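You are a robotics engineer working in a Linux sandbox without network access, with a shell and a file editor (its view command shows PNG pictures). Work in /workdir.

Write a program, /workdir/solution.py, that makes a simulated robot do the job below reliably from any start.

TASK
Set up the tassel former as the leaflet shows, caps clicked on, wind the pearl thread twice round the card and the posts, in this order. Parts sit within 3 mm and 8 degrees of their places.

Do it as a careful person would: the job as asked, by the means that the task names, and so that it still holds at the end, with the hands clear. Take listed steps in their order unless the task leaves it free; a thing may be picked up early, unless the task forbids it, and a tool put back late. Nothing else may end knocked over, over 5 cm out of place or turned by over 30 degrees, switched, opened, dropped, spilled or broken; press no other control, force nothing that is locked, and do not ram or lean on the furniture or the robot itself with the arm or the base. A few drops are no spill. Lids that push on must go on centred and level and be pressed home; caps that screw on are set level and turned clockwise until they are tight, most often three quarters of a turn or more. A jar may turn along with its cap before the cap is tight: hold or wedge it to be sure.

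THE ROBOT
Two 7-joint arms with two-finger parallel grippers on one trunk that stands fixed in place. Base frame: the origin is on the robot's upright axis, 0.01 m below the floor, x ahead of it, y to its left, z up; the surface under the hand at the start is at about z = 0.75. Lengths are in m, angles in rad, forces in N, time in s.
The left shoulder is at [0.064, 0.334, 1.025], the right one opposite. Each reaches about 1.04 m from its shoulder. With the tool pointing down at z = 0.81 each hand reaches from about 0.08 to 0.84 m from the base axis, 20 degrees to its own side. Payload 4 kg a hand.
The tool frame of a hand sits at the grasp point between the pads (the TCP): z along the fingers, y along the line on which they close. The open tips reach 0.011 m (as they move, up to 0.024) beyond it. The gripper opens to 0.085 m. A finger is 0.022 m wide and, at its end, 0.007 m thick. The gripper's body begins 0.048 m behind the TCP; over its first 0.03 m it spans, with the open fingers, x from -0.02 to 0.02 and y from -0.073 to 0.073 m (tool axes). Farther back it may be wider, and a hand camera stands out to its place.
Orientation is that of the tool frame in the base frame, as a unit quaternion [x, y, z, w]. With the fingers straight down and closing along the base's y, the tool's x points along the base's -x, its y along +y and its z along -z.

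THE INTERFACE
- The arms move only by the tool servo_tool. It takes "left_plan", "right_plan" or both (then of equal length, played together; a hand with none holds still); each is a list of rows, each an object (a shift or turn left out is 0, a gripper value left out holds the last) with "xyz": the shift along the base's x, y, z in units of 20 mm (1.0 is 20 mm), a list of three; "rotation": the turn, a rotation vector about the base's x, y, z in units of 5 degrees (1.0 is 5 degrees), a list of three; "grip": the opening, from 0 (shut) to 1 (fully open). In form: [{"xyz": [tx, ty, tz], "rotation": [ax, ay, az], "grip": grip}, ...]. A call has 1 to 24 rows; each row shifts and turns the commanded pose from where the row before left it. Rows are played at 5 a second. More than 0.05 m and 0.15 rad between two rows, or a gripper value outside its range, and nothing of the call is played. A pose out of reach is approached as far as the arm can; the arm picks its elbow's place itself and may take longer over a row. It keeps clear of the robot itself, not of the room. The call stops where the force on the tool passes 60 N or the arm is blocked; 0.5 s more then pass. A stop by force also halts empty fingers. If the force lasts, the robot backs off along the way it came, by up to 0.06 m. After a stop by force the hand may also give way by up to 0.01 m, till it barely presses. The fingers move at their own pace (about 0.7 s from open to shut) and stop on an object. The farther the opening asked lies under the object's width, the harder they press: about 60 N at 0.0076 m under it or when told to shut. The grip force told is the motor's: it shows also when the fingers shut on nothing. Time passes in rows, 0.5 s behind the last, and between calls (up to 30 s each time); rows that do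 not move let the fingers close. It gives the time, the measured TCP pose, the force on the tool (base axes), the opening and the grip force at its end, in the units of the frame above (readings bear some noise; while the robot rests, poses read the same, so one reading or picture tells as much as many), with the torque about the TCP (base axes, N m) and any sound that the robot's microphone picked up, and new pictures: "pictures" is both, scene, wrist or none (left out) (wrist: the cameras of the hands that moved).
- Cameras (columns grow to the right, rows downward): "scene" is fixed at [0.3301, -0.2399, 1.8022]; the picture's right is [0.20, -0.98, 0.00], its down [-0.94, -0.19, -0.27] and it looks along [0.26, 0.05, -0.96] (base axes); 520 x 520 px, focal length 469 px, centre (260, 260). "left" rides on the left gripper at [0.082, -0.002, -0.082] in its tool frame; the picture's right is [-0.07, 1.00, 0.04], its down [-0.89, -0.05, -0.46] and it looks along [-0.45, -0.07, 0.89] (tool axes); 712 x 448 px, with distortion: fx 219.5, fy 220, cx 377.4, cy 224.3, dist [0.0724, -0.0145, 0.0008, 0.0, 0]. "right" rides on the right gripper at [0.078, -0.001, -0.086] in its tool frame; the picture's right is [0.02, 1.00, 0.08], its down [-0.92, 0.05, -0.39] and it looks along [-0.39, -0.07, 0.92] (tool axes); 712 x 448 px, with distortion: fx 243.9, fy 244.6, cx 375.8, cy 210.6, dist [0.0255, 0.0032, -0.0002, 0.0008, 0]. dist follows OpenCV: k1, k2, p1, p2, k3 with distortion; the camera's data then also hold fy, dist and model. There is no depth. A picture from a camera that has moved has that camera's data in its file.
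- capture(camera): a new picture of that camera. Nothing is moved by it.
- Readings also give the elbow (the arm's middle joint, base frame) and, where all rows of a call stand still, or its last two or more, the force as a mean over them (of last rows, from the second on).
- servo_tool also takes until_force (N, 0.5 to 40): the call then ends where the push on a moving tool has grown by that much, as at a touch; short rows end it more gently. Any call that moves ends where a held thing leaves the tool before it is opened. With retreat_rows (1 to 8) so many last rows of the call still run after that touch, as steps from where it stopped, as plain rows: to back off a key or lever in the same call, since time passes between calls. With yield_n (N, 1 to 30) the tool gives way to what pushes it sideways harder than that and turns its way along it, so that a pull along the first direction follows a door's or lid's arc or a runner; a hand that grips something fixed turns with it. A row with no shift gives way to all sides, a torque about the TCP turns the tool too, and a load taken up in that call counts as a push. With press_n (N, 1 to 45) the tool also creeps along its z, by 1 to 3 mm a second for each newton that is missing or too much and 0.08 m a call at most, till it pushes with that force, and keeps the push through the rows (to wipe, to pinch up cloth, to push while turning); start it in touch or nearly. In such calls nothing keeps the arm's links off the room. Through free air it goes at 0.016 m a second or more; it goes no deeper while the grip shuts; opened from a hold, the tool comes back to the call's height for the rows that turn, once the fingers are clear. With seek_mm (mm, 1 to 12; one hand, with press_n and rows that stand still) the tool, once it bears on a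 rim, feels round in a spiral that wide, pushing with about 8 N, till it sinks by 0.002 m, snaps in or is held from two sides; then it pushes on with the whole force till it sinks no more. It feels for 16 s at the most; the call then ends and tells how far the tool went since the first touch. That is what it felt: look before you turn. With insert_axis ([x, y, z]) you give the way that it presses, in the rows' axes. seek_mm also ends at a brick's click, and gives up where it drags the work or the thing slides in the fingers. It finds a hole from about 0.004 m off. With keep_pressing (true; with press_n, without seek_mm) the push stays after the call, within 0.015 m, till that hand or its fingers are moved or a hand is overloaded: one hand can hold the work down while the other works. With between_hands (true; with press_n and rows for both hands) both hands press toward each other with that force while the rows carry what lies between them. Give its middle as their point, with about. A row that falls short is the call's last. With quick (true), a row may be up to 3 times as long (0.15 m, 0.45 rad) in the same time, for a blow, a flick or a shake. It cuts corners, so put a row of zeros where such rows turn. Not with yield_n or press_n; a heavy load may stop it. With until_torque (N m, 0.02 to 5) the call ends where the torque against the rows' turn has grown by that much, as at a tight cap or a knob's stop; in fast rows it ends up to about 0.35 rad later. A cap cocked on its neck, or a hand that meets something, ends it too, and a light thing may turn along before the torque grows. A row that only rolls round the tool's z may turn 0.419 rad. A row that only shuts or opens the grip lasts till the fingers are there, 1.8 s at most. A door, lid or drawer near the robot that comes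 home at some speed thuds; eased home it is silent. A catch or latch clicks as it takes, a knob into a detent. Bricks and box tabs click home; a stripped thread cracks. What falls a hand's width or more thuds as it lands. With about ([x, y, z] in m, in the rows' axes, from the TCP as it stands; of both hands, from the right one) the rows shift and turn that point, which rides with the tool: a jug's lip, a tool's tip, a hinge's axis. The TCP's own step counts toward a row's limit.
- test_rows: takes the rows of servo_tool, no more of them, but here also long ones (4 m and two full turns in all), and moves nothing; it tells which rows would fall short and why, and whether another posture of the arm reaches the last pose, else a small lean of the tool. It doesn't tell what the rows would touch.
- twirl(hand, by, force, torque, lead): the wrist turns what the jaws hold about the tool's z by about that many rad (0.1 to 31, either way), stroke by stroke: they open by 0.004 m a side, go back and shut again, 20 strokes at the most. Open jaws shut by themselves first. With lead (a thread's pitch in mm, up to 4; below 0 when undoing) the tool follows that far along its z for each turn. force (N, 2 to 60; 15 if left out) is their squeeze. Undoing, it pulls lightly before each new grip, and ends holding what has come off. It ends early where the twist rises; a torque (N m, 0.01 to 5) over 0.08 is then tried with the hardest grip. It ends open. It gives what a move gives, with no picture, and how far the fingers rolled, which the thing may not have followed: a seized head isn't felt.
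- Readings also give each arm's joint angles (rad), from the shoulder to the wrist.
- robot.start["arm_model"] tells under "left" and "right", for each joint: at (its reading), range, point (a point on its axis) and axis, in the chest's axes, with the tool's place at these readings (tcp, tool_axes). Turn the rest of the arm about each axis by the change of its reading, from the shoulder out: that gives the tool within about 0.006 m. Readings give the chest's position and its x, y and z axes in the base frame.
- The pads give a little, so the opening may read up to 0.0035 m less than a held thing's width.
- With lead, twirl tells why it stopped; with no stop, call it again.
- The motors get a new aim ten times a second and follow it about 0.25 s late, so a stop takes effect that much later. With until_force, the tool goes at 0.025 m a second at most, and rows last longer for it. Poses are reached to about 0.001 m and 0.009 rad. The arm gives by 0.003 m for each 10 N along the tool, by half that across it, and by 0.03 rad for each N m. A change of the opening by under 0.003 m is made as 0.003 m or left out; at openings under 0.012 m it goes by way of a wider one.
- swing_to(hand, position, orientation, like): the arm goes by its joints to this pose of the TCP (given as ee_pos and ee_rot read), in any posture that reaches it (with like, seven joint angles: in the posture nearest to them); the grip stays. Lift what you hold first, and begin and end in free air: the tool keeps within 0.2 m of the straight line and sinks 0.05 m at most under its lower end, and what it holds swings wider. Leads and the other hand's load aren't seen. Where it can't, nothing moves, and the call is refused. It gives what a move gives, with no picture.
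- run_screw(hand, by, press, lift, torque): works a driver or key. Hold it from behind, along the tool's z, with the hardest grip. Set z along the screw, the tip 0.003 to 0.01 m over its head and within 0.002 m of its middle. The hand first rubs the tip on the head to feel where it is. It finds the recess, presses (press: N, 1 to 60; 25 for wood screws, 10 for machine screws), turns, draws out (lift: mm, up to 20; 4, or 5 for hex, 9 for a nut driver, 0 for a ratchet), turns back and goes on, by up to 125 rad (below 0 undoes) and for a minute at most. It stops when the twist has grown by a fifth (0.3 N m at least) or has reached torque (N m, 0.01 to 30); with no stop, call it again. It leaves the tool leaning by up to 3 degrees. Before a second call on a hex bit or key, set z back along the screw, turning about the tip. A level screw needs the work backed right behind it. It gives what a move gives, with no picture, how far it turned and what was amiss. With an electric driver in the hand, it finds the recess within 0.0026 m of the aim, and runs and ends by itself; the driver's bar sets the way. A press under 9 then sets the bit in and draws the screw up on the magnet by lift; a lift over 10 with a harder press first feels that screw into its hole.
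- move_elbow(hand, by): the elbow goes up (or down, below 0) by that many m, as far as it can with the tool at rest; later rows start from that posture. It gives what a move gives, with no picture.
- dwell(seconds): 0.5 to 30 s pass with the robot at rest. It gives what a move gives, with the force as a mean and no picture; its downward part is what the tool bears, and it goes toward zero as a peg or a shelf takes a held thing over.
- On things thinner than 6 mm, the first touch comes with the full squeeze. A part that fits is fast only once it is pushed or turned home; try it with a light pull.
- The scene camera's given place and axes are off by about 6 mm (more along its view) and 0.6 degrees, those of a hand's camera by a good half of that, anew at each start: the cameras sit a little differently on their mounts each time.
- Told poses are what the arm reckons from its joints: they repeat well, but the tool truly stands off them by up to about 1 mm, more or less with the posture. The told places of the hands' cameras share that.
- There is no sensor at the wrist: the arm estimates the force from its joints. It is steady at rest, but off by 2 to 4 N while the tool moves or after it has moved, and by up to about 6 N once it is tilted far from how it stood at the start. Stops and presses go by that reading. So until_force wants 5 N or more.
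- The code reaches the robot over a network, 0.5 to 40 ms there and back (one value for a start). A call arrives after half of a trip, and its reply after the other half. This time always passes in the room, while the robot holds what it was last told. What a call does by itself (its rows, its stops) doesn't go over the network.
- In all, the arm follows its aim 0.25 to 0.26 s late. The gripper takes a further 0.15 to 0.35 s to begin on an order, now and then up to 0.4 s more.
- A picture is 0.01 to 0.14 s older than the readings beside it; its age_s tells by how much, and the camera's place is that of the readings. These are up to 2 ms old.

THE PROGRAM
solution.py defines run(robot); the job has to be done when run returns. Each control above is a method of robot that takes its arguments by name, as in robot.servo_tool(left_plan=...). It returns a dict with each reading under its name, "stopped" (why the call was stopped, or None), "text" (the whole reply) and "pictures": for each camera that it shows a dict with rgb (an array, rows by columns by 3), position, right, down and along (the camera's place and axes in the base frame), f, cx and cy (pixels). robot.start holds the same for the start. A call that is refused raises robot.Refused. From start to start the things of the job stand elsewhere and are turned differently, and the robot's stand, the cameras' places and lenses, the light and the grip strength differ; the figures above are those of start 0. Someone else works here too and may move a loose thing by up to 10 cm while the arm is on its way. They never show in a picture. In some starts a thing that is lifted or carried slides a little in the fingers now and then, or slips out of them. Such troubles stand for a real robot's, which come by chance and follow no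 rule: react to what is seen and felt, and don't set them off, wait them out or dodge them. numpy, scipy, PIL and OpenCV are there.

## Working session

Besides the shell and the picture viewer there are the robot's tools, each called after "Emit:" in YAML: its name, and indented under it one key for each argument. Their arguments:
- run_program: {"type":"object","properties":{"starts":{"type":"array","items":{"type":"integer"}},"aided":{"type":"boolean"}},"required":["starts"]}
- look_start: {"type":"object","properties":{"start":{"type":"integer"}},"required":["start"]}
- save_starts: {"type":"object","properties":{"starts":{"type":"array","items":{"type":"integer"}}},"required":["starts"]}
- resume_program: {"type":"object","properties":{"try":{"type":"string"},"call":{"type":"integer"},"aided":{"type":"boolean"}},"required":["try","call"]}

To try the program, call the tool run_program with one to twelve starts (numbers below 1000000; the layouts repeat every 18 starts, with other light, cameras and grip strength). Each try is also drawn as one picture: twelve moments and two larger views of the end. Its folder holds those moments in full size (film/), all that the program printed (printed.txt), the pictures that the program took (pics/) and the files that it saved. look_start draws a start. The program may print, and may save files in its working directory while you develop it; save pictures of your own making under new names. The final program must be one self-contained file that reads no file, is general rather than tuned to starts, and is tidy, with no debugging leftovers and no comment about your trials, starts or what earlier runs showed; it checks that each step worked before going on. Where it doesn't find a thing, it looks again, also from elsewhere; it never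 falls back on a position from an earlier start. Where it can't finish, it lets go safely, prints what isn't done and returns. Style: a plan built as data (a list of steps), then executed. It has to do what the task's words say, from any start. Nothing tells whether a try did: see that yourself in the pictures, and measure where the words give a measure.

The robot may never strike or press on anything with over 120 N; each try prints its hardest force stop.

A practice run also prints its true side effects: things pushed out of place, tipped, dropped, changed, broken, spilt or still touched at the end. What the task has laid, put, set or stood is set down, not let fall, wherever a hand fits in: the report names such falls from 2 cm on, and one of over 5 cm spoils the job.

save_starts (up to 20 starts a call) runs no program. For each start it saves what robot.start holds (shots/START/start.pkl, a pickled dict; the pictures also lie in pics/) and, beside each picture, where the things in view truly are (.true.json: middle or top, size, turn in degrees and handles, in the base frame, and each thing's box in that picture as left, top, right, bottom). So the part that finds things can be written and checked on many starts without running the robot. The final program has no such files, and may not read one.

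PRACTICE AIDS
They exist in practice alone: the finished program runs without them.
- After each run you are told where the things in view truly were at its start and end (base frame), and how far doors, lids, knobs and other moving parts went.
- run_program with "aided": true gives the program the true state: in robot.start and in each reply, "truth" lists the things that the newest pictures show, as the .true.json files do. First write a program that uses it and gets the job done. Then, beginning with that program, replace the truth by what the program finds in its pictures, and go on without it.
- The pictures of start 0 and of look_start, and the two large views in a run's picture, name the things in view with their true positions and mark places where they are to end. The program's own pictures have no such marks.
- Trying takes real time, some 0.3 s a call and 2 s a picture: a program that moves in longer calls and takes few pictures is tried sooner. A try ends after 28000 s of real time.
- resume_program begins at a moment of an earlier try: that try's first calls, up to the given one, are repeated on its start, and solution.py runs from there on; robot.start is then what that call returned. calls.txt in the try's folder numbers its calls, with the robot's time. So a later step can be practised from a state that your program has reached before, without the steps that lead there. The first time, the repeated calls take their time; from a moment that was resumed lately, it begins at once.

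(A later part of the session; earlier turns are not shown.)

```bash
mkdir -p /workdir/dev; cd /workdir; cat > dev/lib0.py <<'EOF'
import numpy as np, pickle, time
from scipy.spatial.transform import Rotation as Rot
import cv2

def unit(v):
    v=np.asarray(v,float); return v/np.linalg.norm(v)
def Rz(a): return Rot.from_rotvec([0,0,a]).as_matrix()
DOWN=np.array([[-1.,0,0],[0,1,0],[0,0,-1]])
def tool(yaw=0,pitch=0):
    """yaw about base z; pitch>0 leans the fingers forward (+x) """
    return Rz(yaw)@Rot.from_rotvec([0,-pitch,0]).as_matrix()@DOWN
class Bot:
    def __init__(s,robot):
        s.r=robot; s.last=robot.start; s.truth={}; s.n=0; s.log=[]
        s.note(robot.start)
    def note(s,r):
        if 'left_ee_pos' in r: s.last=r
        s.things=r.get('truth')
        return r
    def pos(s,h): return np.array(s.last[h+'_ee_pos'])
    def R(s,h): return Rot.from_quat(s.last[h+'_ee_rot']).as_matrix()
    def move(s,h,p=None,R=None,grip=None,step=0.04,rstep=0.13,settle=0,**kw):
        p0=s.pos(h);R0=s.R(h)
        p=p0 if p is None else np.array(p,float); R=R0 if R is None else R
        d=p-p0; rv=Rot.from_matrix(R@R0.T).as_rotvec()
        n=max(1,int(np.ceil(np.linalg.norm(d)/step)),int(np.ceil(np.linalg.norm(rv)/rstep)))
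        row={'xyz':list(d/n/0.02),'rotation':list(np.degrees(rv)/n/5)}
        if grip is not None: row['grip']=float(np.clip(grip/0.085,0,1))
        rows=[row]*n+[{'xyz':[0,0,0]}]*settle
        while rows:
            r=s.note(s.r.servo_tool(**{h+'_plan':rows[:24]},**kw)); rows=rows[24:]
            if r['stopped']: print('stopped',r['stopped']); break
        print(f"t={r['clock']:.1f}",h,'move err mm',np.round((s.pos(h)-p)*1000,1),'deg',np.round(np.degrees(Rot.from_matrix(s.R(h)@R.T).as_rotvec()),2),'F',r[h+'_ft_force'],'gap',r[h+'_finger_gap'],r[h+'_joint angles'])
        return r
    def grip(s,h,w):
        r=s.note(s.r.servo_tool(**{h+'_plan':[{'grip':float(np.clip(w/0.085,0,1))}]}))
        print('grip',w,r[h+'_finger_gap'],r[h+'_grasp_force'],r[h+'_ft_force'])
        return r
    def snap(s,cam,tag=''):
        r=s.note(s.r.capture(camera=cam))
        pic=r['pictures'][cam]
        d=dict(pic); d['tag']=tag; d['cam']=cam; d['truth']=r.get('truth')
        if cam!='scene': d['p']=s.pos(cam); d['R']=s.R(cam); d['gap']=s.last[cam+'_finger_gap']
        s.log.append(d)
        return d
    def save(s):
        pickle.dump(s.log,open('log.pkl','wb'))
    def camtool(s,h):
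        pic=s.r.start['pictures'][h]; st=s.r.start
        R=Rot.from_quat(st[h+'_ee_rot']).as_matrix();p=np.array(st[h+'_ee_pos'])
        return R.T@(np.array(pic['position'])-p), R.T@np.array([pic['right'],pic['down'],pic['along']]).T
    def view(s,h,target,R,local):
        return s.move(h,np.array(target)-R@np.array(local),R)
def find(tr,name):
    if isinstance(tr,dict): tr=tr.get('things',tr)
    return [t for t in tr if t['name']==name]
EOF
cat > dev/e1.py <<'EOF'
def run(robot):
    b=Bot(robot)
    tr=robot.start['truth']
    print(type(tr),tr)
    h='right'
    st=find(tr,'winding stand')[0]; c=np.array(st['centre'])
    b.move('left',[0.4,0.3,1.05])
    b.view(h,c,tool(),[0.06,0,0.15]); b.snap(h); print(b.last['text'])
    b.view(h,c,tool(),[0.04,0,0.045]); b.snap(h)
    b.view(h,c,tool(),[0.0,0,0.045]); b.snap(h)
    r=b.grip(h,0.0); b.snap(h); print(r['text']); print([k for k in r])
    b.grip(h,0.085)
    b.move(h,b.pos(h)+[0,0,0.1])
    for p in find(tr,'grooved post')+find(tr,'laminate former card'):
        t=np.array(p['centre']); t[2]=p['foot_top_z'][1]
        t[2]=max(t[2],0.87)
        b.view(h,t,tool(),[0.06,0,0.025]); b.snap(h)
        b.view(h,t,tool(),[0.0,0,0.025]); b.snap(h)
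        b.view(h,t,tool(1.4),[0.0,0,0.025]); b.snap(h)
        b.view(h,t,tool(-1.4),[0.0,0,0.025]); b.snap(h)
    b.move(h,b.pos(h)+[0,0,0.03],tool())
    for p in find(tr,'post collar')[:1]+find(tr,'red post cap'):
        t=np.array(p['centre'])
        b.view(h,t,tool(),[0.04,0,0.16])
        b.view(h,t,tool(),[0.03,0,0.025]); b.snap(h)
        b.view(h,t,tool(),[0.04,0,0.16])
    b.move(h,[0.68,-0.25,0.95],tool(0,0.6)); b.snap(h)
    b.move('left',[0.72,0.2,0.95]); b.snap('left')
    b.snap('scene')
    b.save()
EOF
cat dev/lib0.py dev/e1.py > solution.py
```

```text
(no output)
```

Emit:
run_program:
  starts: [14]
  aided: true

```text
start 14: the program ran to its end; ended at 70 s after 53 calls; force stops 0; side effects: none; picture: runs/002_start14/film.png
truly, at the start (base frame, m): grooved post middle [0.681, -0.345, 0.809], turned 92.0 degrees; post collar middle [0.565, -0.015, 0.758], turned -175.0 degrees; grooved post middle [0.694, -0.412, 0.809], turned 84.0 degrees; post collar middle [0.581, 0.072, 0.748], turned -63.0 degrees; laminate former card middle [0.628, -0.374, 0.79], turned -96.0 degrees; red post cap middle [0.531, -0.463, 0.751], turned 135.0 degrees; red post cap middle [0.508, -0.152, 0.751], turned 146.0 degrees; pearl thread middle [0.786, 0.216, 0.748]; card top [0.668, -0.176, 0.826], turned 90.0 degrees; teal end bead middle [0.629, 0.146, 0.751], turned -175.0 degrees; maroon winding board middle [0.649, -0.216, 0.756], turned -96.0 degrees; pink kurti middle [0.61, -0.749, 0.774], its own corners (two of the hem, then the upper outer ends) [[0.614, -0.669, 0.744], [0.614, -0.742, 0.744], [0.507, -0.787, 0.744], [0.692, -0.702, 0.744]], the middle of its top edge [0.578, -0.829, 0.747], 20% lying open; winding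 stand middle [0.668, -0.204, 0.769], turned -90.0 degrees
truly, at the end (base frame, m): grooved post middle [0.681, -0.345, 0.809], turned 92.0 degrees; post collar middle [0.565, -0.015, 0.758], turned -175.0 degrees; grooved post middle [0.694, -0.412, 0.809], turned 84.0 degrees; post collar middle [0.581, 0.072, 0.748], turned -63.0 degrees; laminate former card middle [0.628, -0.374, 0.79], turned -96.0 degrees; red post cap middle [0.531, -0.463, 0.751], turned 135.0 degrees; pearl thread middle [0.786, 0.216, 0.748]; card top [0.668, -0.176, 0.826], turned 90.0 degrees; winding stand middle [0.668, -0.204, 0.769], turned -90.0 degrees; maroon winding board middle [0.649, -0.216, 0.756], turned -96.0 degrees; teal end bead middle [0.629, 0.146, 0.751], turned -175.0 degrees; former leaflet middle [0.891, -0.257, 0.875], turned -100.0 degrees; reel holder middle [0.959, 0.053, 0.765], turned -72.0 degrees
6 right move err mm [ 0.3  0.  -0.7] deg [1.70e-01 1.00e-02 4.65e+01] F [-1.9, -0.9, 0.8] gap 0.0851 [0.288, 1.344, 1.791, 0.923, -1.517, 1.883, -3.06]
t=34.1 right move err mm [-1.   0.4  0.2] deg [ 0.11 -0.23  0.11] F [-0.9, -0.8, -0.9] gap 0.0851 [0.386, 1.271, 1.637, 0.998, -1.353, 1.784, -2.492]
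t=35.2 right move err mm [ 0.1 -0.2  0. ] deg [-0.23  0.11 -0.23] F [2.5, -0.6, 0.3] gap 0.0851 [0.506, 1.223, 1.637, 1.286, -1.25, 1.724, -2.327]
t=38.0 right move err mm [ 0.4 -0.9 -0.5] deg [0.03 0.32 0.29] F [-0.2, 0.3, 0.7] gap 0.0851 [0.496, 1.136, 1.482, 1.281, -1.126, 1.616, -0.96]
t=42.2 right move err mm [ 0.5 -0.2 -1.1] deg [ 0.14  0.34 35.7 ] F [0.1, 0.7, -1.4] gap 0.0851 [0.469, 1.405, 1.936, 1.278, -1.503, 1.97, -3.065]
t=44.0 right move err mm [-0.4 -0.4  1.1] deg [0.11 0.11 0.23] F [-0.3, -0.3, 0.4] gap 0.0851 [0.494, 1.159, 1.616, 1.241, -1.19, 1.742, -2.351]
t=47.1 right move err mm [  0.1 -12.5   0.2] deg [ 0.   -0.34  0.11] F [-1.6, -0.3, -0.6] gap 0.0851 [0.946, 1.351, 1.909, 0.988, -1.567, 1.967, -3.06]
t=48.6 right move err mm [ 0.4 -0.8  0. ] deg [0.11 0.23 0.11] F [0.9, -0.6, -0.8] gap 0.0851 [1.031, 1.459, 1.637, 1.152, -1.496, 1.681, -3.012]
t=50.5 right move err mm [ -4.1   1.5 -46.5] deg [-0.46  0.    0.11] F [0.1, 1.5, 0.4] gap 0.0851 [0.993, 1.361, 1.752, 1.031, -1.473, 1.831, -3.068]
t=54.2 right move err mm [-0.3  0.5  0.5] deg [0.23 0.11 0.34] F [-1.9, -1.0, 1.1] gap 0.0851 [0.403, 1.159, 1.653, 1.442, -1.169, 1.7, -2.054]
t=56.3 right move err mm [ 0.1 -0.5 -0.1] deg [ 0.34 -0.23 -0.11] F [-2.2, 1.6, 0.3] gap 0.0851 [0.414, 1.351, 1.518, 1.616, -1.358, 1.513, -1.953]
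t=58.4 right move err mm [ 0.3 -0.7 -0.4] deg [-0.11  0.   -0.11] F [0.0, 0.0, -0.1] gap 0.0851 [0.403, 1.162, 1.655, 1.443, -1.173, 1.696, -2.063]
t=61.3 right move err mm [-0.1 -1.   1.4] deg [-0.23  0.    0.34] F [2.4, 1.5, 1.2] gap 0.0851 [1.019, 1.216, 1.751, 1.477, -1.223, 1.77, -2.611]
t=63.3 right move err mm [-0.1  1.3 -0.6] deg [-0.34  0.23 -0.23] F [0.5, 0.3, 0.1] gap 0.0851 [1.051, 1.419, 1.609, 1.641, -1.41, 1.599, -2.552]
t=65.5 right move err mm [-0.6  0.5 -0.4] deg [ 0.11  0.11 -0.23] F [-0.9, -1.3, -0.6] gap 0.0851 [1.019, 1.215, 1.744, 1.48, -1.227, 1.766, -2.62]
t=67.1 right move err mm [0.5 0.2 0.5] deg [-0.03  0.08  0.47] F [-2.5, -0.3, 0.0] gap 0.0851 [0.944, 1.227, 1.81, 1.744, -1.648, 1.349, -2.246]
t=69.6 left move err mm [ 0.8  0.8 -0.1] deg [0.   0.11 0.11] F [0.2, 0.0, -0.4] gap 0.0851 [0.113, 1.051, -0.377, 0.48, 0.325, 1.641, 2.859]
```

```bash
cd /workdir; ls runs/002_start14 runs/002_start14/pics; head -c 9000 runs/002_start14/printed.txt | cut -c1-400; head -20 runs/002_start14/calls.txt
```

```text
runs/002_start14:
calls.txt
film
film.png
log.pkl
pics
printed.txt
solution.py

runs/002_start14/pics:
000_left.json
000_left.png
000_right.json
000_right.png
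000_scene.json
000_scene.png
003_right.json
003_right.png
006_right.json
006_right.png
008_right.json
008_right.png
010_right.json
010_right.png
015_right.json
015_right.png
017_right.json
017_right.png
020_right.json
020_right.png
023_right.json
023_right.png
025_right.json
025_right.png
027_right.json
027_right.png
030_right.json
030_right.png
032_right.json
032_right.png
035_right.json
035_right.png
037_right.json
037_right.png
039_right.json
039_right.png
042_right.json
042_right.png
047_right.json
047_right.png
052_right.json
052_right.png
057_right.json
057_right.png
061_right.json
061_right.png
063_left.json
063_left.png
064_scene.json
064_scene.png
<class 'list'> [{'name': 'grooved post', 'centre': [0.681, -0.345, 0.809], 'size': [0.017, 0.013, 0.114], 'yaw': 92.0, 'tilt': 0, 'foot_top_z': [0.752, 0.866]}, {'name': 'post collar', 'centre': [0.565, -0.015, 0.758], 'size': [0.035, 0.031, 0.011], 'yaw': -175.0, 'tilt': 0, 'foot_top_z': [0.752, 0.763]}, {'name': 'grooved post', 'centre': [0.694, -0.412, 0.809], 'size': [0.017, 0.013, 0.114], 'ya
t=2.1 left move err mm [-0.2  0.8  0.1] deg [-0.11 -0.11  0.11] F [-0.7, 0.3, -0.6] gap 0.0851 [-0.33, 0.112, -0.459, 1.74, 0.051, 1.299, 3.002]
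t=4.9 right move err mm [-0.1  0.2  0. ] deg [-0.11 -0.11  0.  ] F [1.2, 0.7, 1.3] gap 0.0851 [0.417, 1.143, 1.087, 0.564, -0.944, 1.695, -3.061]
clock: 4.9
left_ee_pos: [0.3997, 0.3, 1.0505]
left_ee_rot: [0.001, 1.0, 0.0, 0.0]
left_ft_force: [0.3, 1.4, -1.8]
left_wrist_torque: [-0.14, 0.07, -0.01]
left_finger_gap: 0.0851
left_grasp_force: 0.0
left_joint angles: [-0.326, 0.113, -0.459, 1.738, 0.052, 1.3, 2.998]
left_elbow: [0.101, 0.3499, 1.4431]
right_ee_pos: [0.7279, -0.2038, 0.919]
right_ee_rot: [0.0, 1.0, -0.001, 0.001]
right_ft_force: [1.2, 0.7, 1.3]
right_wrist_torque: [-0.13, 0.26, 0.09]
right_finger_gap: 0.0851
right_grasp_force: 0.0
right_joint angles: [0.417, 1.143, 1.087, 0.564, -0.944, 1.695, -3.061]
right_elbow: [0.4159, -0.1821, 1.1941]
right joints allow a turn about the tool's z of: [0.0, -6.283]
chest position: [0.0, 0.0001, 1.0249]
chest axes: [[1.0, 0.0001, 0.0], [-0.0001, 1.0, 0.0], [0.0, 0.0, 1.0]]
t=6.1 right move err mm [ 0.3 -0.1  0.4] deg [ 0.11 -0.11  0.  ] F [0.3, 0.5, 1.0] gap 0.0851 [0.534, 1.204, 1.07, 0.902, -0.974, 1.438, -2.909]
t=7.2 right move err mm [-1.3 -0.2 -0.5] deg [0.11 0.23 0.  ] F [-0.5, 0.2, 2.4] gap 0.0851 [0.627, 1.14, 1.072, 1.129, -0.955, 1.358, -2.819]
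grip 0.0 0.0 30.5 [-0.3, 0.2, 2.3]
clock: 9.1
left_ee_pos: [0.3998, 0.3, 1.0504]
left_ee_rot: [0.001, 1.0, 0.0, 0.0]
left_ft_force: [0.4, 1.4, -1.9]
left_mean force: [0.42, 1.55, -1.85]
left_wrist_torque: [-0.15, 0.08, 0.08]
left_finger_gap: 0.0851
left_grasp_force: 0.0
left_joint angles: [-0.326, 0.115, -0.459, 1.738, 0.052, 1.302, 2.998]
left_elbow: [0.101, 0.3499, 1.4431]
right_ee_pos: [0.6668, -0.2036, 0.8131]
right_ee_rot: [0.0, 1.0, 0.001, -0.003]
right_ft_force: [-0.3, 0.2, 2.3]
right_mean force: [-0.28, 0.08, 2.4]
right_wrist_torque: [-0.15, 0.04, 0.13]
right_finger_gap: 0.0
right_grasp_force: 30.5
right_joint angles: [0.627, 1.14, 1.07, 1.127, -0.955, 1.36, -2.822]
right_elbow: [0.3769, -0.1108, 1.1949]
right joints allow a turn about the tool's z of: [0.175, -6.283]
chest position: [0.0, 0.0001, 1.0249]
chest axes: [[1.0, 0.0, 0.0], [0.0, 1.0, 0.0], [0.0, 0.0, 1.0]]
['stopped', 'text', 'clock', 'left_ee_pos', 'left_ee_rot', 'left_ft_force', 'left_mean force', 'left_wrist_torque', 'left_finger_gap', 'left_grasp_force', 'left_joint angles', 'left_elbow', 'right_ee_pos', 'right_ee_rot', 'right_ft_force', 'right_mean force', 'right_wrist_torque', 'right_finger_gap', 'right_grasp_force', 'right_joint angles', 'right_elbow', "right joints allow a turn about the too
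grip 0.085 0.0851 0.1 [-0.2, 0.1, 2.3]
t=11.8 right move err mm [ 0.9 -0.1  0.8] deg [-0.11  0.    0.  ] F [-0.1, -0.3, 0.3] gap 0.0851 [0.607, 1.03, 1.126, 0.993, -0.885, 1.548, -2.89]
t=13.3 right move err mm [-0.5  0.3 -1.3] deg [0.11 0.11 0.11] F [0.1, 0.6, 0.1] gap 0.0851 [0.216, 1.157, 1.038, 0.616, -0.913, 1.634, -2.834]
t=15.1 right move err mm [ 0.8 -1.3  0.4] deg [ 0.   -0.11  0.11] F [-1.2, 0.4, 2.2] gap 0.0851 [0.38, 1.042, 1.105, 1.025, -0.883, 1.499, -2.649]
t=17.9 right move err mm [0.4 0.7 0.3] deg [ 0.15 -0.18 -0.35] F [-1.0, 0.5, 0.6] gap 0.0851 [0.319, 0.969, 0.873, 1.026, -0.698, 1.41, -1.339]
t=22.9 right move err mm [0.1 1.  1.1] deg [ 0.    0.   48.78] F [-0.2, -0.7, 1.4] gap 0.0851 [0.445, 1.306, 1.728, 1.031, -1.417, 1.838, -3.061]
t=24.5 right move err mm [-0.5 -0.1 -1.1] deg [0.23 0.   0.23] F [1.2, 0.6, 1.0] gap 0.0851 [0.086, 1.29, 1.529, 0.435, -1.417, 1.81, -2.779]
t=25.7 right move err mm [0.3 0.5 1. ] deg [-0.23 -0.11  0.  ] F [-0.3, 0.6, 0.9] gap 0.0851 [0.3, 1.265, 1.613, 0.93, -1.346, 1.78, -2.48]
t=28.6 right move err mm [ 0.3 -0.1 -0.2] deg [ 0.16 -0.01 -0.35] F [-1.1, 0.6, 1.0] gap 0.0851 [0.293, 1.246, 1.559, 0.927, -1.302, 1.756, -1.093]
t=32.6 right move err mm [ 0.3  0.  -0.7] deg [1.70e-01 1.00e-02 4.65e+01] F [-1.9, -0.9, 0.8] gap 0.0851 [0.288, 1.344, 1.791, 0.923, -1.517, 1.883, -3.06]
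t=34.1 right move err mm [-1.   0.4  0.2] deg [ 0.11 -0.23  0.11] F [-0.9, -0.8, -0.9] gap 0.0851 [0.386, 1.271, 1.637, 0.998, -1.353, 1.784, -2.492]
t=35.2 right move err mm [ 0.1 -0.2  0. ] deg [-0.23  0.11 -0.23] F [2.5, -0.6, 0.3] gap 0.0851 [0.506, 1.223, 1.637, 1.286, -1.25, 1.724, -2.327]
t=38.0 right move err mm [ 0.4 -0.9 -0.5] deg [0.03 0.32 0.29] F [-0.2, 0.3, 0.7] gap 0.0851 [0.496, 1.136, 1.482, 1.281, -1.126, 1.616, -0.96]
t=42.2 right move err mm [ 0.5 -0.2 -1.1] deg [ 0.14  0.34 35.7 ] F [0.1, 0.7, -1.4] gap 0.0851 [0.469, 1.405, 1.936, 1.278, -1.503, 1.97, -3.065]
t=44.0 right move err mm [-0.4 -0.4  1.1] deg [0.11 0.11 0.23] F [-0.3, -0.3, 0.4] gap 0.0851 [0.494, 1.159, 1.616, 1.241, -1.19, 1.742, -2.351]
t=47.1 right move err mm [  0.1 -12.5   0.2] deg [ 0.   -0.34  0.11] F [-1.6, -0.3, -0.6] gap 0.0851 [0.946, 1.351, 1.909, 0.988, -1.567, 1.967, -3.06]
t=48.6 right move err mm [ 0.4 -0.8  0. ] deg [0.11 0.23 0.11] F [0.9, -0.6, -0.8] gap 0.0851 [1.031, 1.459, 1.637, 1.152, -1.496, 1.681, -3.012]
t=50.5 right move err mm [ -4.1   1.5 -46.5] deg [-0.46  0.    0.11] F [0.1, 1.5, 0.4] gap 0.0851 [0.993, 1.361, 1.752, 1.031, -1.473, 1.831, -3.068]
t=54.2 right move err mm [-0.3  0.5  0.5] deg [0.23 0.11 0.34] F [-1.9, -1.0, 1.1] gap 0.0851 [0.403, 1.159, 1.653, 1.442, -1.169, 1.7, -2.054]
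t=56.3 right move err mm [ 0.1 -0.5 -0.1] deg [ 0.34 -0.23 -0.11] F [-2.2, 1.6, 0.3] gap 0.0851 [0.414, 1.351, 1.518, 1.616, -1.358, 1.513, -1.953]
t=58.4 right move err mm [ 0.3 -0.7 -0.4] deg [-0.11  0.   -0.11] F [0.0, 0.0, -0.1] gap 0.0851 [0.403, 1.162, 1.655, 1.443, -1.173, 1.696, -2.063]
t=61.3 right move err mm [-0.1 -1.   1.4] deg [-0.23  0.    0.34] F [2.4, 1.5, 1.2] gap 0.0851 [1.019, 1.216, 1.751, 1.477, -1.223, 1.77, -2.611]
t=63.3 right move err mm [-0.1  1.3 -0.6] deg [-0.34  0.23 -0.23] F [0.5, 0.3, 0.1] gap 0.0851 [1.051, 1.419, 1.609, 1.641, -1.41, 1.599, -2.552]
t=65.5 right move err mm [-0.6  0.5 -0.4] deg [ 0.11  0.11 -0.23] F [-0.9, -1.3, -0.6] gap 0.0851 [1.019, 1.215, 1.744, 1.48, -1.227, 1.766, -2.62]
t=67.1 right move err mm [0.5 0.2 0.5] deg [-0.03  0.08  0.47] F [-2.5, -0.3, 0.0] gap 0.0851 [0.944, 1.227, 1.81, 1.744, -1.648, 1.349, -2.246]
t=69.6 left move err mm [ 0.8  0.8 -0.1] deg [0.   0.11 0.11] F [0.2, 0.0, -0.4] gap 0.0851 [0.113, 1.051, -0.377, 0.48, 0.325, 1.641, 2.859]
1 2.1 s servo_tool
2 4.9 s servo_tool
3 4.9 s capture
4 6.1 s servo_tool
5 6.1 s capture
6 7.2 s servo_tool
7 7.2 s capture
8 9.1 s servo_tool
9 9.2 s capture
10 10.7 s servo_tool
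11 11.8 s servo_tool
12 13.3 s servo_tool
13 13.4 s capture
14 15.1 s servo_tool
15 15.1 s capture
16 17.9 s servo_tool
17 17.9 s capture
18 22.9 s servo_tool
19 22.9 s capture
20 24.5 s servo_tool
```

```bash
cd /workdir; cat > dev/mont.py <<'EOF'
import sys
from PIL import Image, ImageDraw
# mont.py out cols scale [crop l,t,r,b|-] files...
out,cols,sc,crop=sys.argv[1],int(sys.argv[2]),float(sys.argv[3]),sys.argv[4]
ims=[]
for f in sys.argv[5:]:
    c=crop
    if '@' in f: f,c=f.split('@')
    im=Image.open(f).convert('RGB')
    if c!='-': im=im.crop(tuple(map(int,c.split(','))))
    im=im.resize((int(im.width*sc),int(im.height*sc)),Image.BICUBIC if sc>1 else Image.LANCZOS)
    ImageDraw.Draw(im).text((3,3),'/'.join(f.split('/')[-3:]),fill=(0,255,255))
    ims.append(im)
w=max(i.width for i in ims);h=max(i.height for i in ims)
M=Image.new('RGB',(w*cols,h*((len(ims)+cols-1)//cols)))
for k,i in enumerate(ims): M.paste(i,((k%cols)*w,(k//cols)*h))
M.save(out)
EOF
P=runs/002_start14/pics; python3 dev/mont.py v/a.png 2 1 - $P/{003,006,008,010,015,017}_right.png; python3 dev/mont.py v/b.png 3 2.5 280,110,480,310 $P/{015,017,020,023,025,027}_right.png
```

```text
(no output)
```

View /workdir/v/a.png

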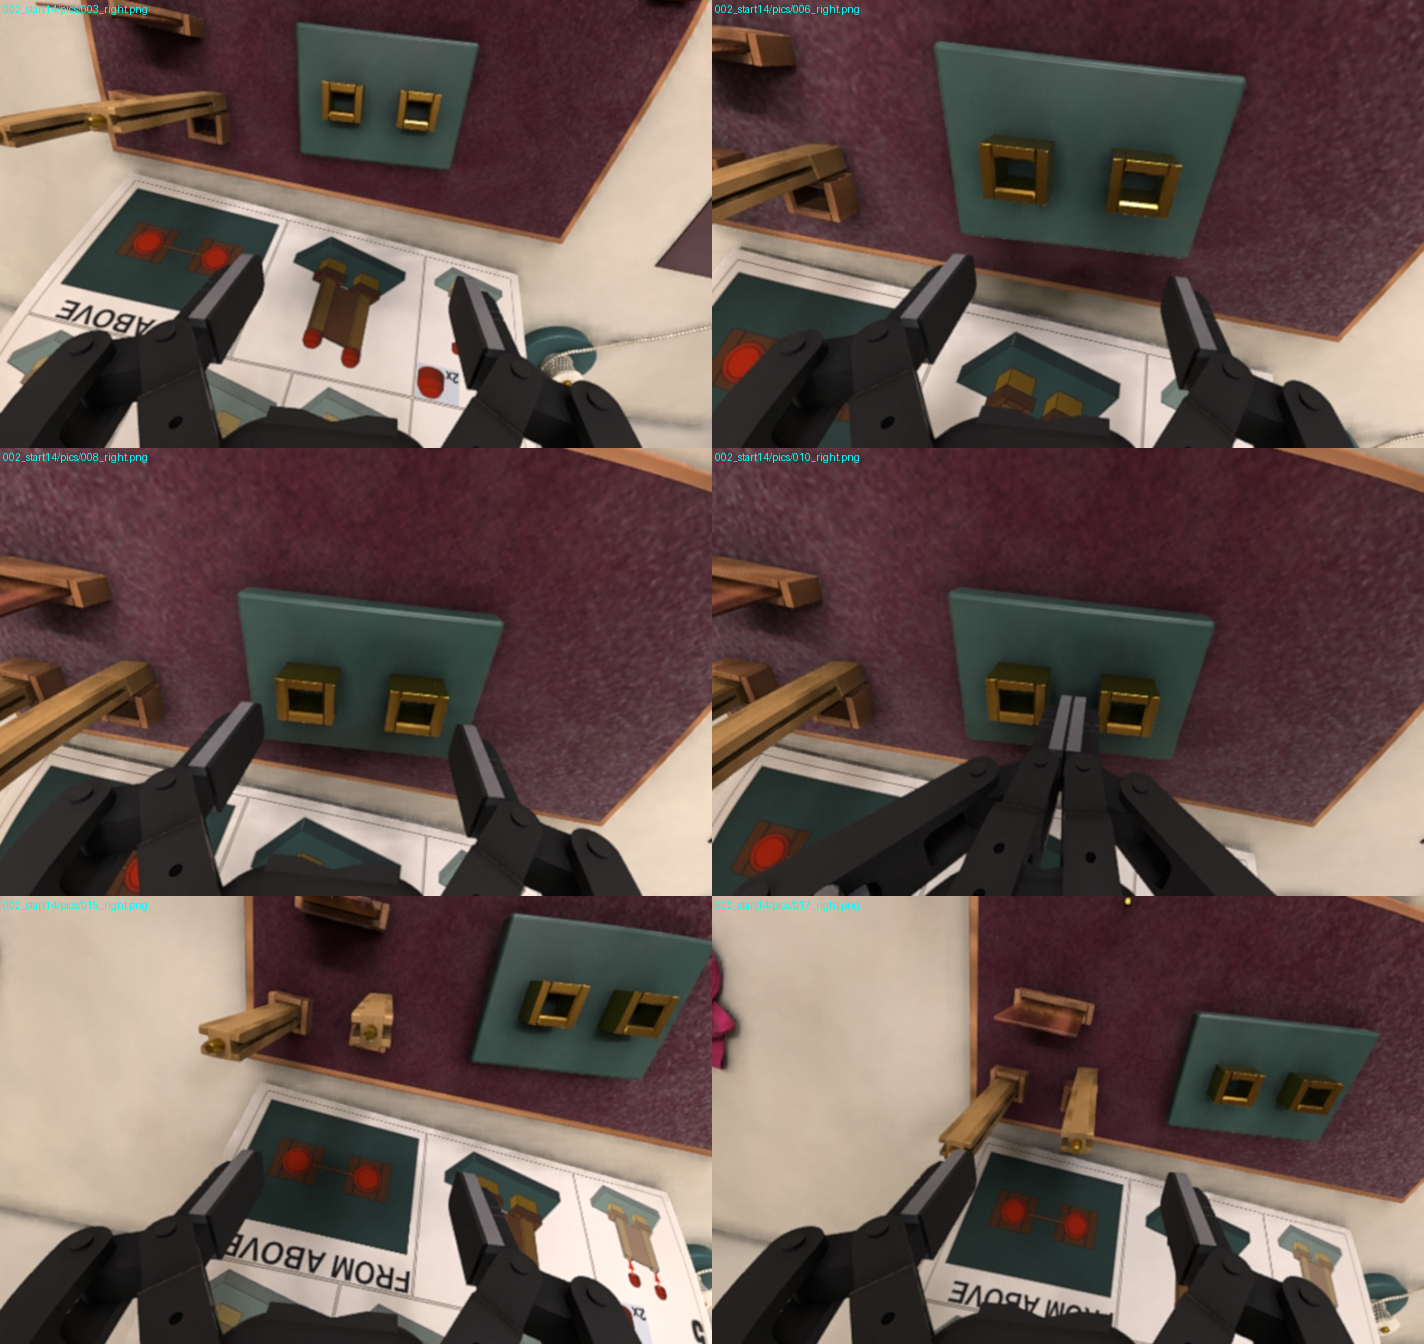

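View /workdir/v/b.png

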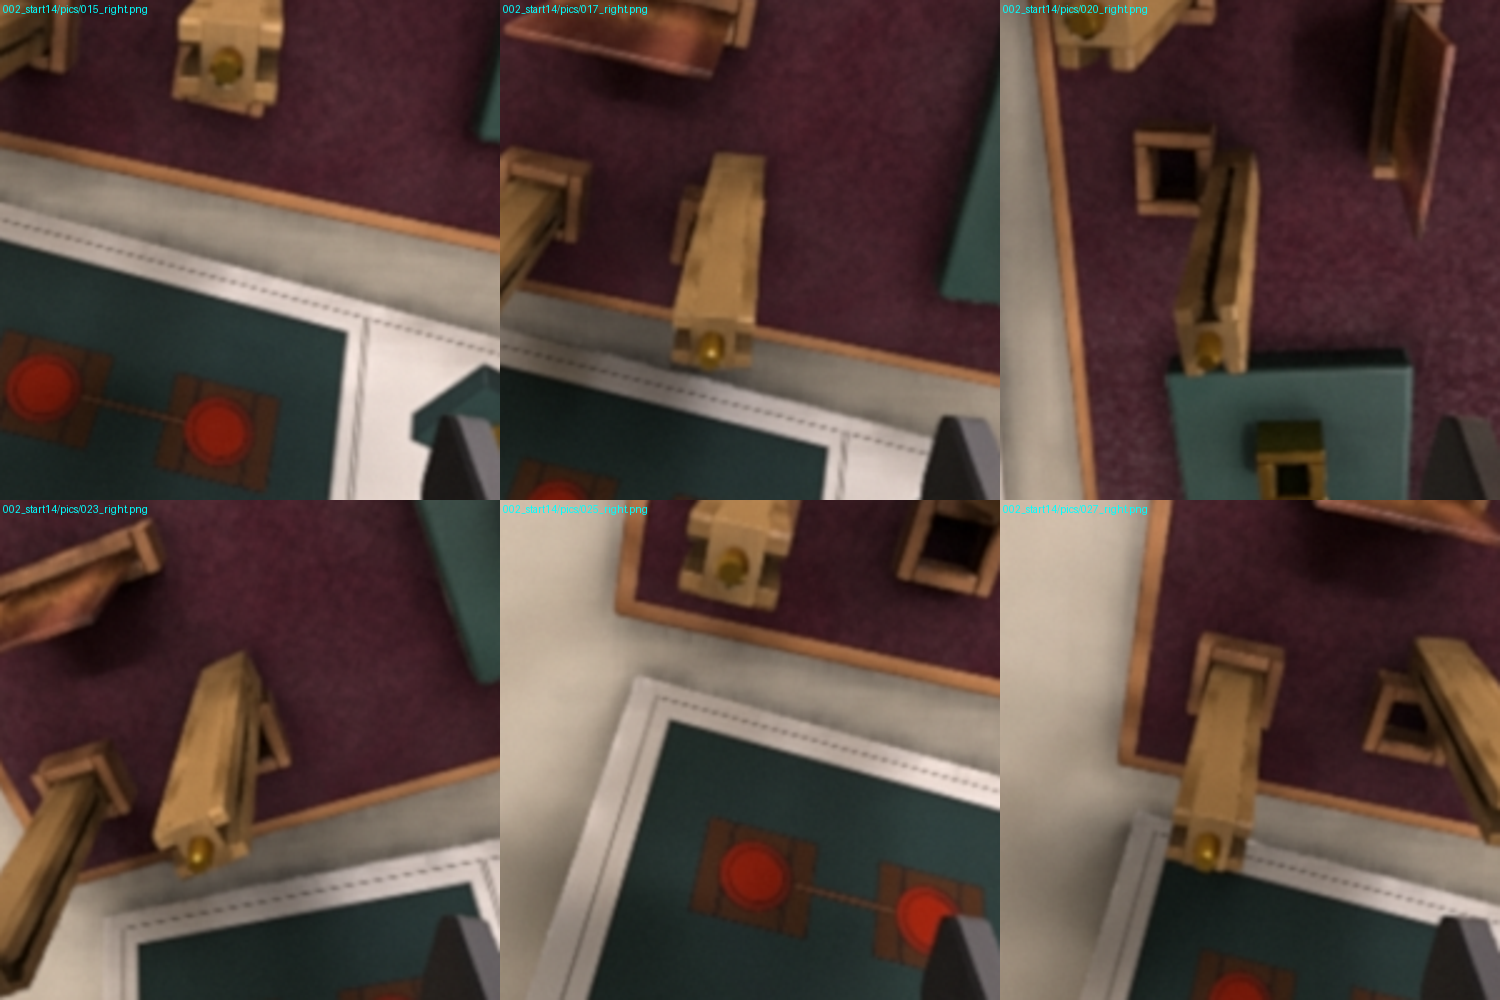

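```bash
cd /workdir; P=runs/002_start14/pics; python3 dev/mont.py v/a.png 2 1 - $P/{035,039,047,061}_right.png $P/063_left.png; python3 dev/mont.py v/b.png 3 3 290,90,460,260 $P/{047,052,057}_right.png $P/006_right.png@255,100,425,270 $P/035_right.png@290,50,460,220 $P/061_right.png@250,50,420,220
```

```text
(no output)
```

View /workdir/v/a.png

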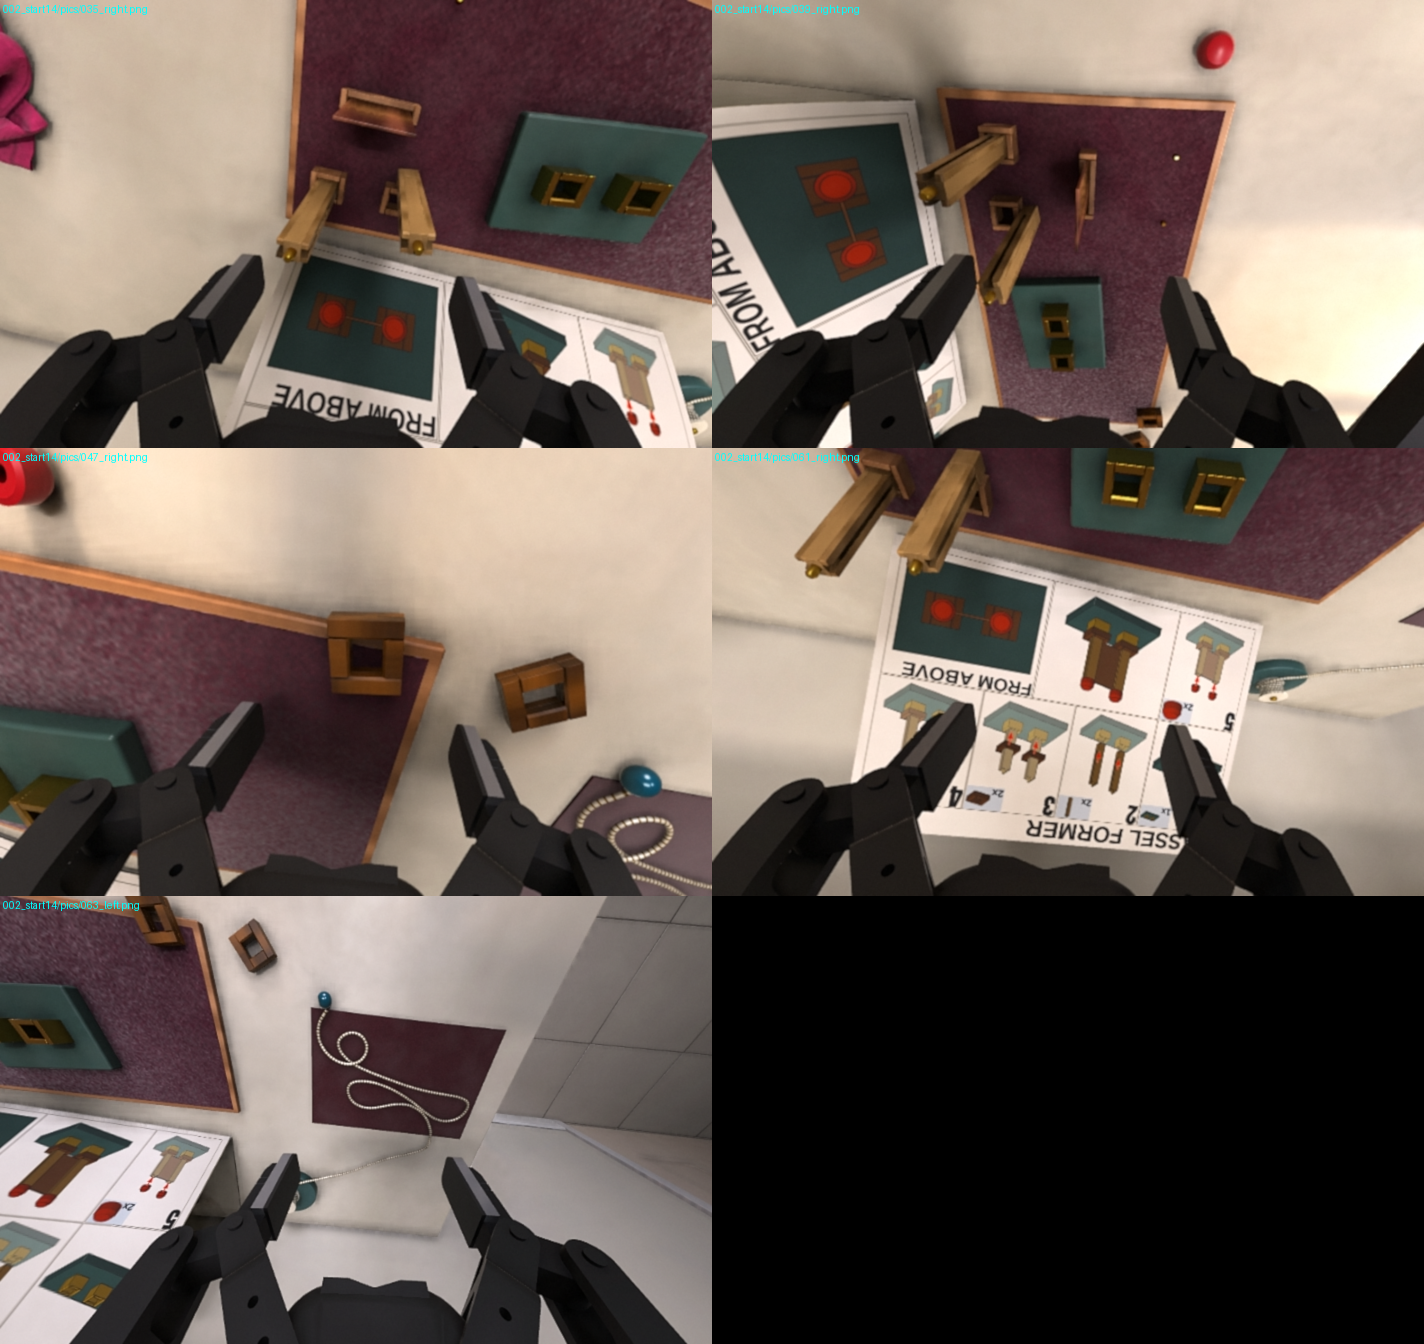

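View /workdir/v/b.png

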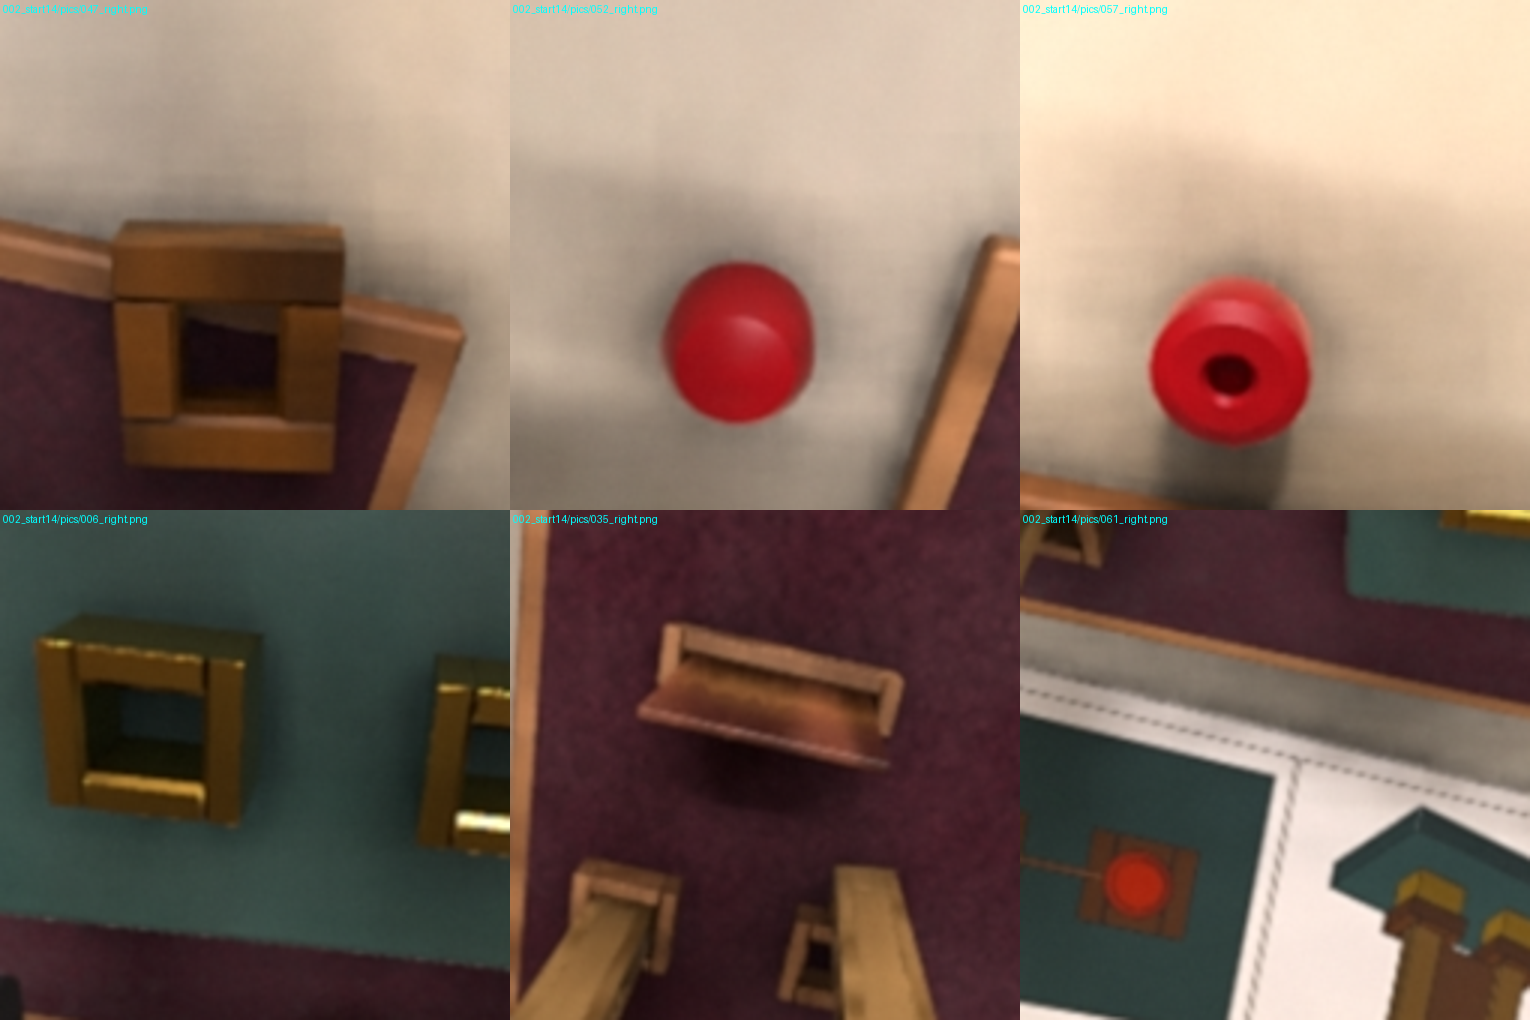

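Emit:
save_starts:
  starts: [18,19,20,21,22,23,24,25,26,27,28,29,30,31,32,33,34,35,50,68]

```text
shots/18: start.pkl, pics/000_scene.true.json, pics/000_right.true.json, pics/000_left.true.json
shots/19: start.pkl, pics/000_scene.true.json, pics/000_right.true.json, pics/000_left.true.json
shots/20: start.pkl, pics/000_scene.true.json, pics/000_right.true.json, pics/000_left.true.json
shots/21: start.pkl, pics/000_scene.true.json, pics/000_right.true.json, pics/000_left.true.json
shots/22: start.pkl, pics/000_scene.true.json, pics/000_right.true.json, pics/000_left.true.json
shots/23: start.pkl, pics/000_scene.true.json, pics/000_right.true.json, pics/000_left.true.json
shots/24: start.pkl, pics/000_scene.true.json, pics/000_right.true.json, pics/000_left.true.json
shots/25: start.pkl, pics/000_scene.true.json, pics/000_right.true.json, pics/000_left.true.json
shots/26: start.pkl, pics/000_scene.true.json, pics/000_right.true.json, pics/000_left.true.json
shots/27: start.pkl, pics/000_scene.true.json, pics/000_right.true.json, pics/000_left.true.json
shots/28: start.pkl, pics/000_scene.true.json, pics/000_right.true.json, pics/000_left.true.json
shots/29: start.pkl, pics/000_scene.true.json, pics/000_right.true.json, pics/000_left.true.json
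shots/30: start.pkl, pics/000_scene.true.json, pics/000_right.true.json, pics/000_left.true.json
shots/31: start.pkl, pics/000_scene.true.json, pics/000_right.true.json, pics/000_left.true.json
shots/32: start.pkl, pics/000_scene.true.json, pics/000_right.true.json, pics/000_left.true.json
shots/33: start.pkl, pics/000_scene.true.json, pics/000_right.true.json, pics/000_left.true.json
shots/34: start.pkl, pics/000_scene.true.json, pics/000_right.true.json, pics/000_left.true.json
shots/35: start.pkl, pics/000_scene.true.json, pics/000_right.true.json, pics/000_left.true.json
shots/50: start.pkl, pics/000_scene.true.json, pics/000_right.true.json, pics/000_left.true.json
shots/68: start.pkl, pics/000_scene.true.json, pics/000_right.true.json, pics/000_left.true.json
```

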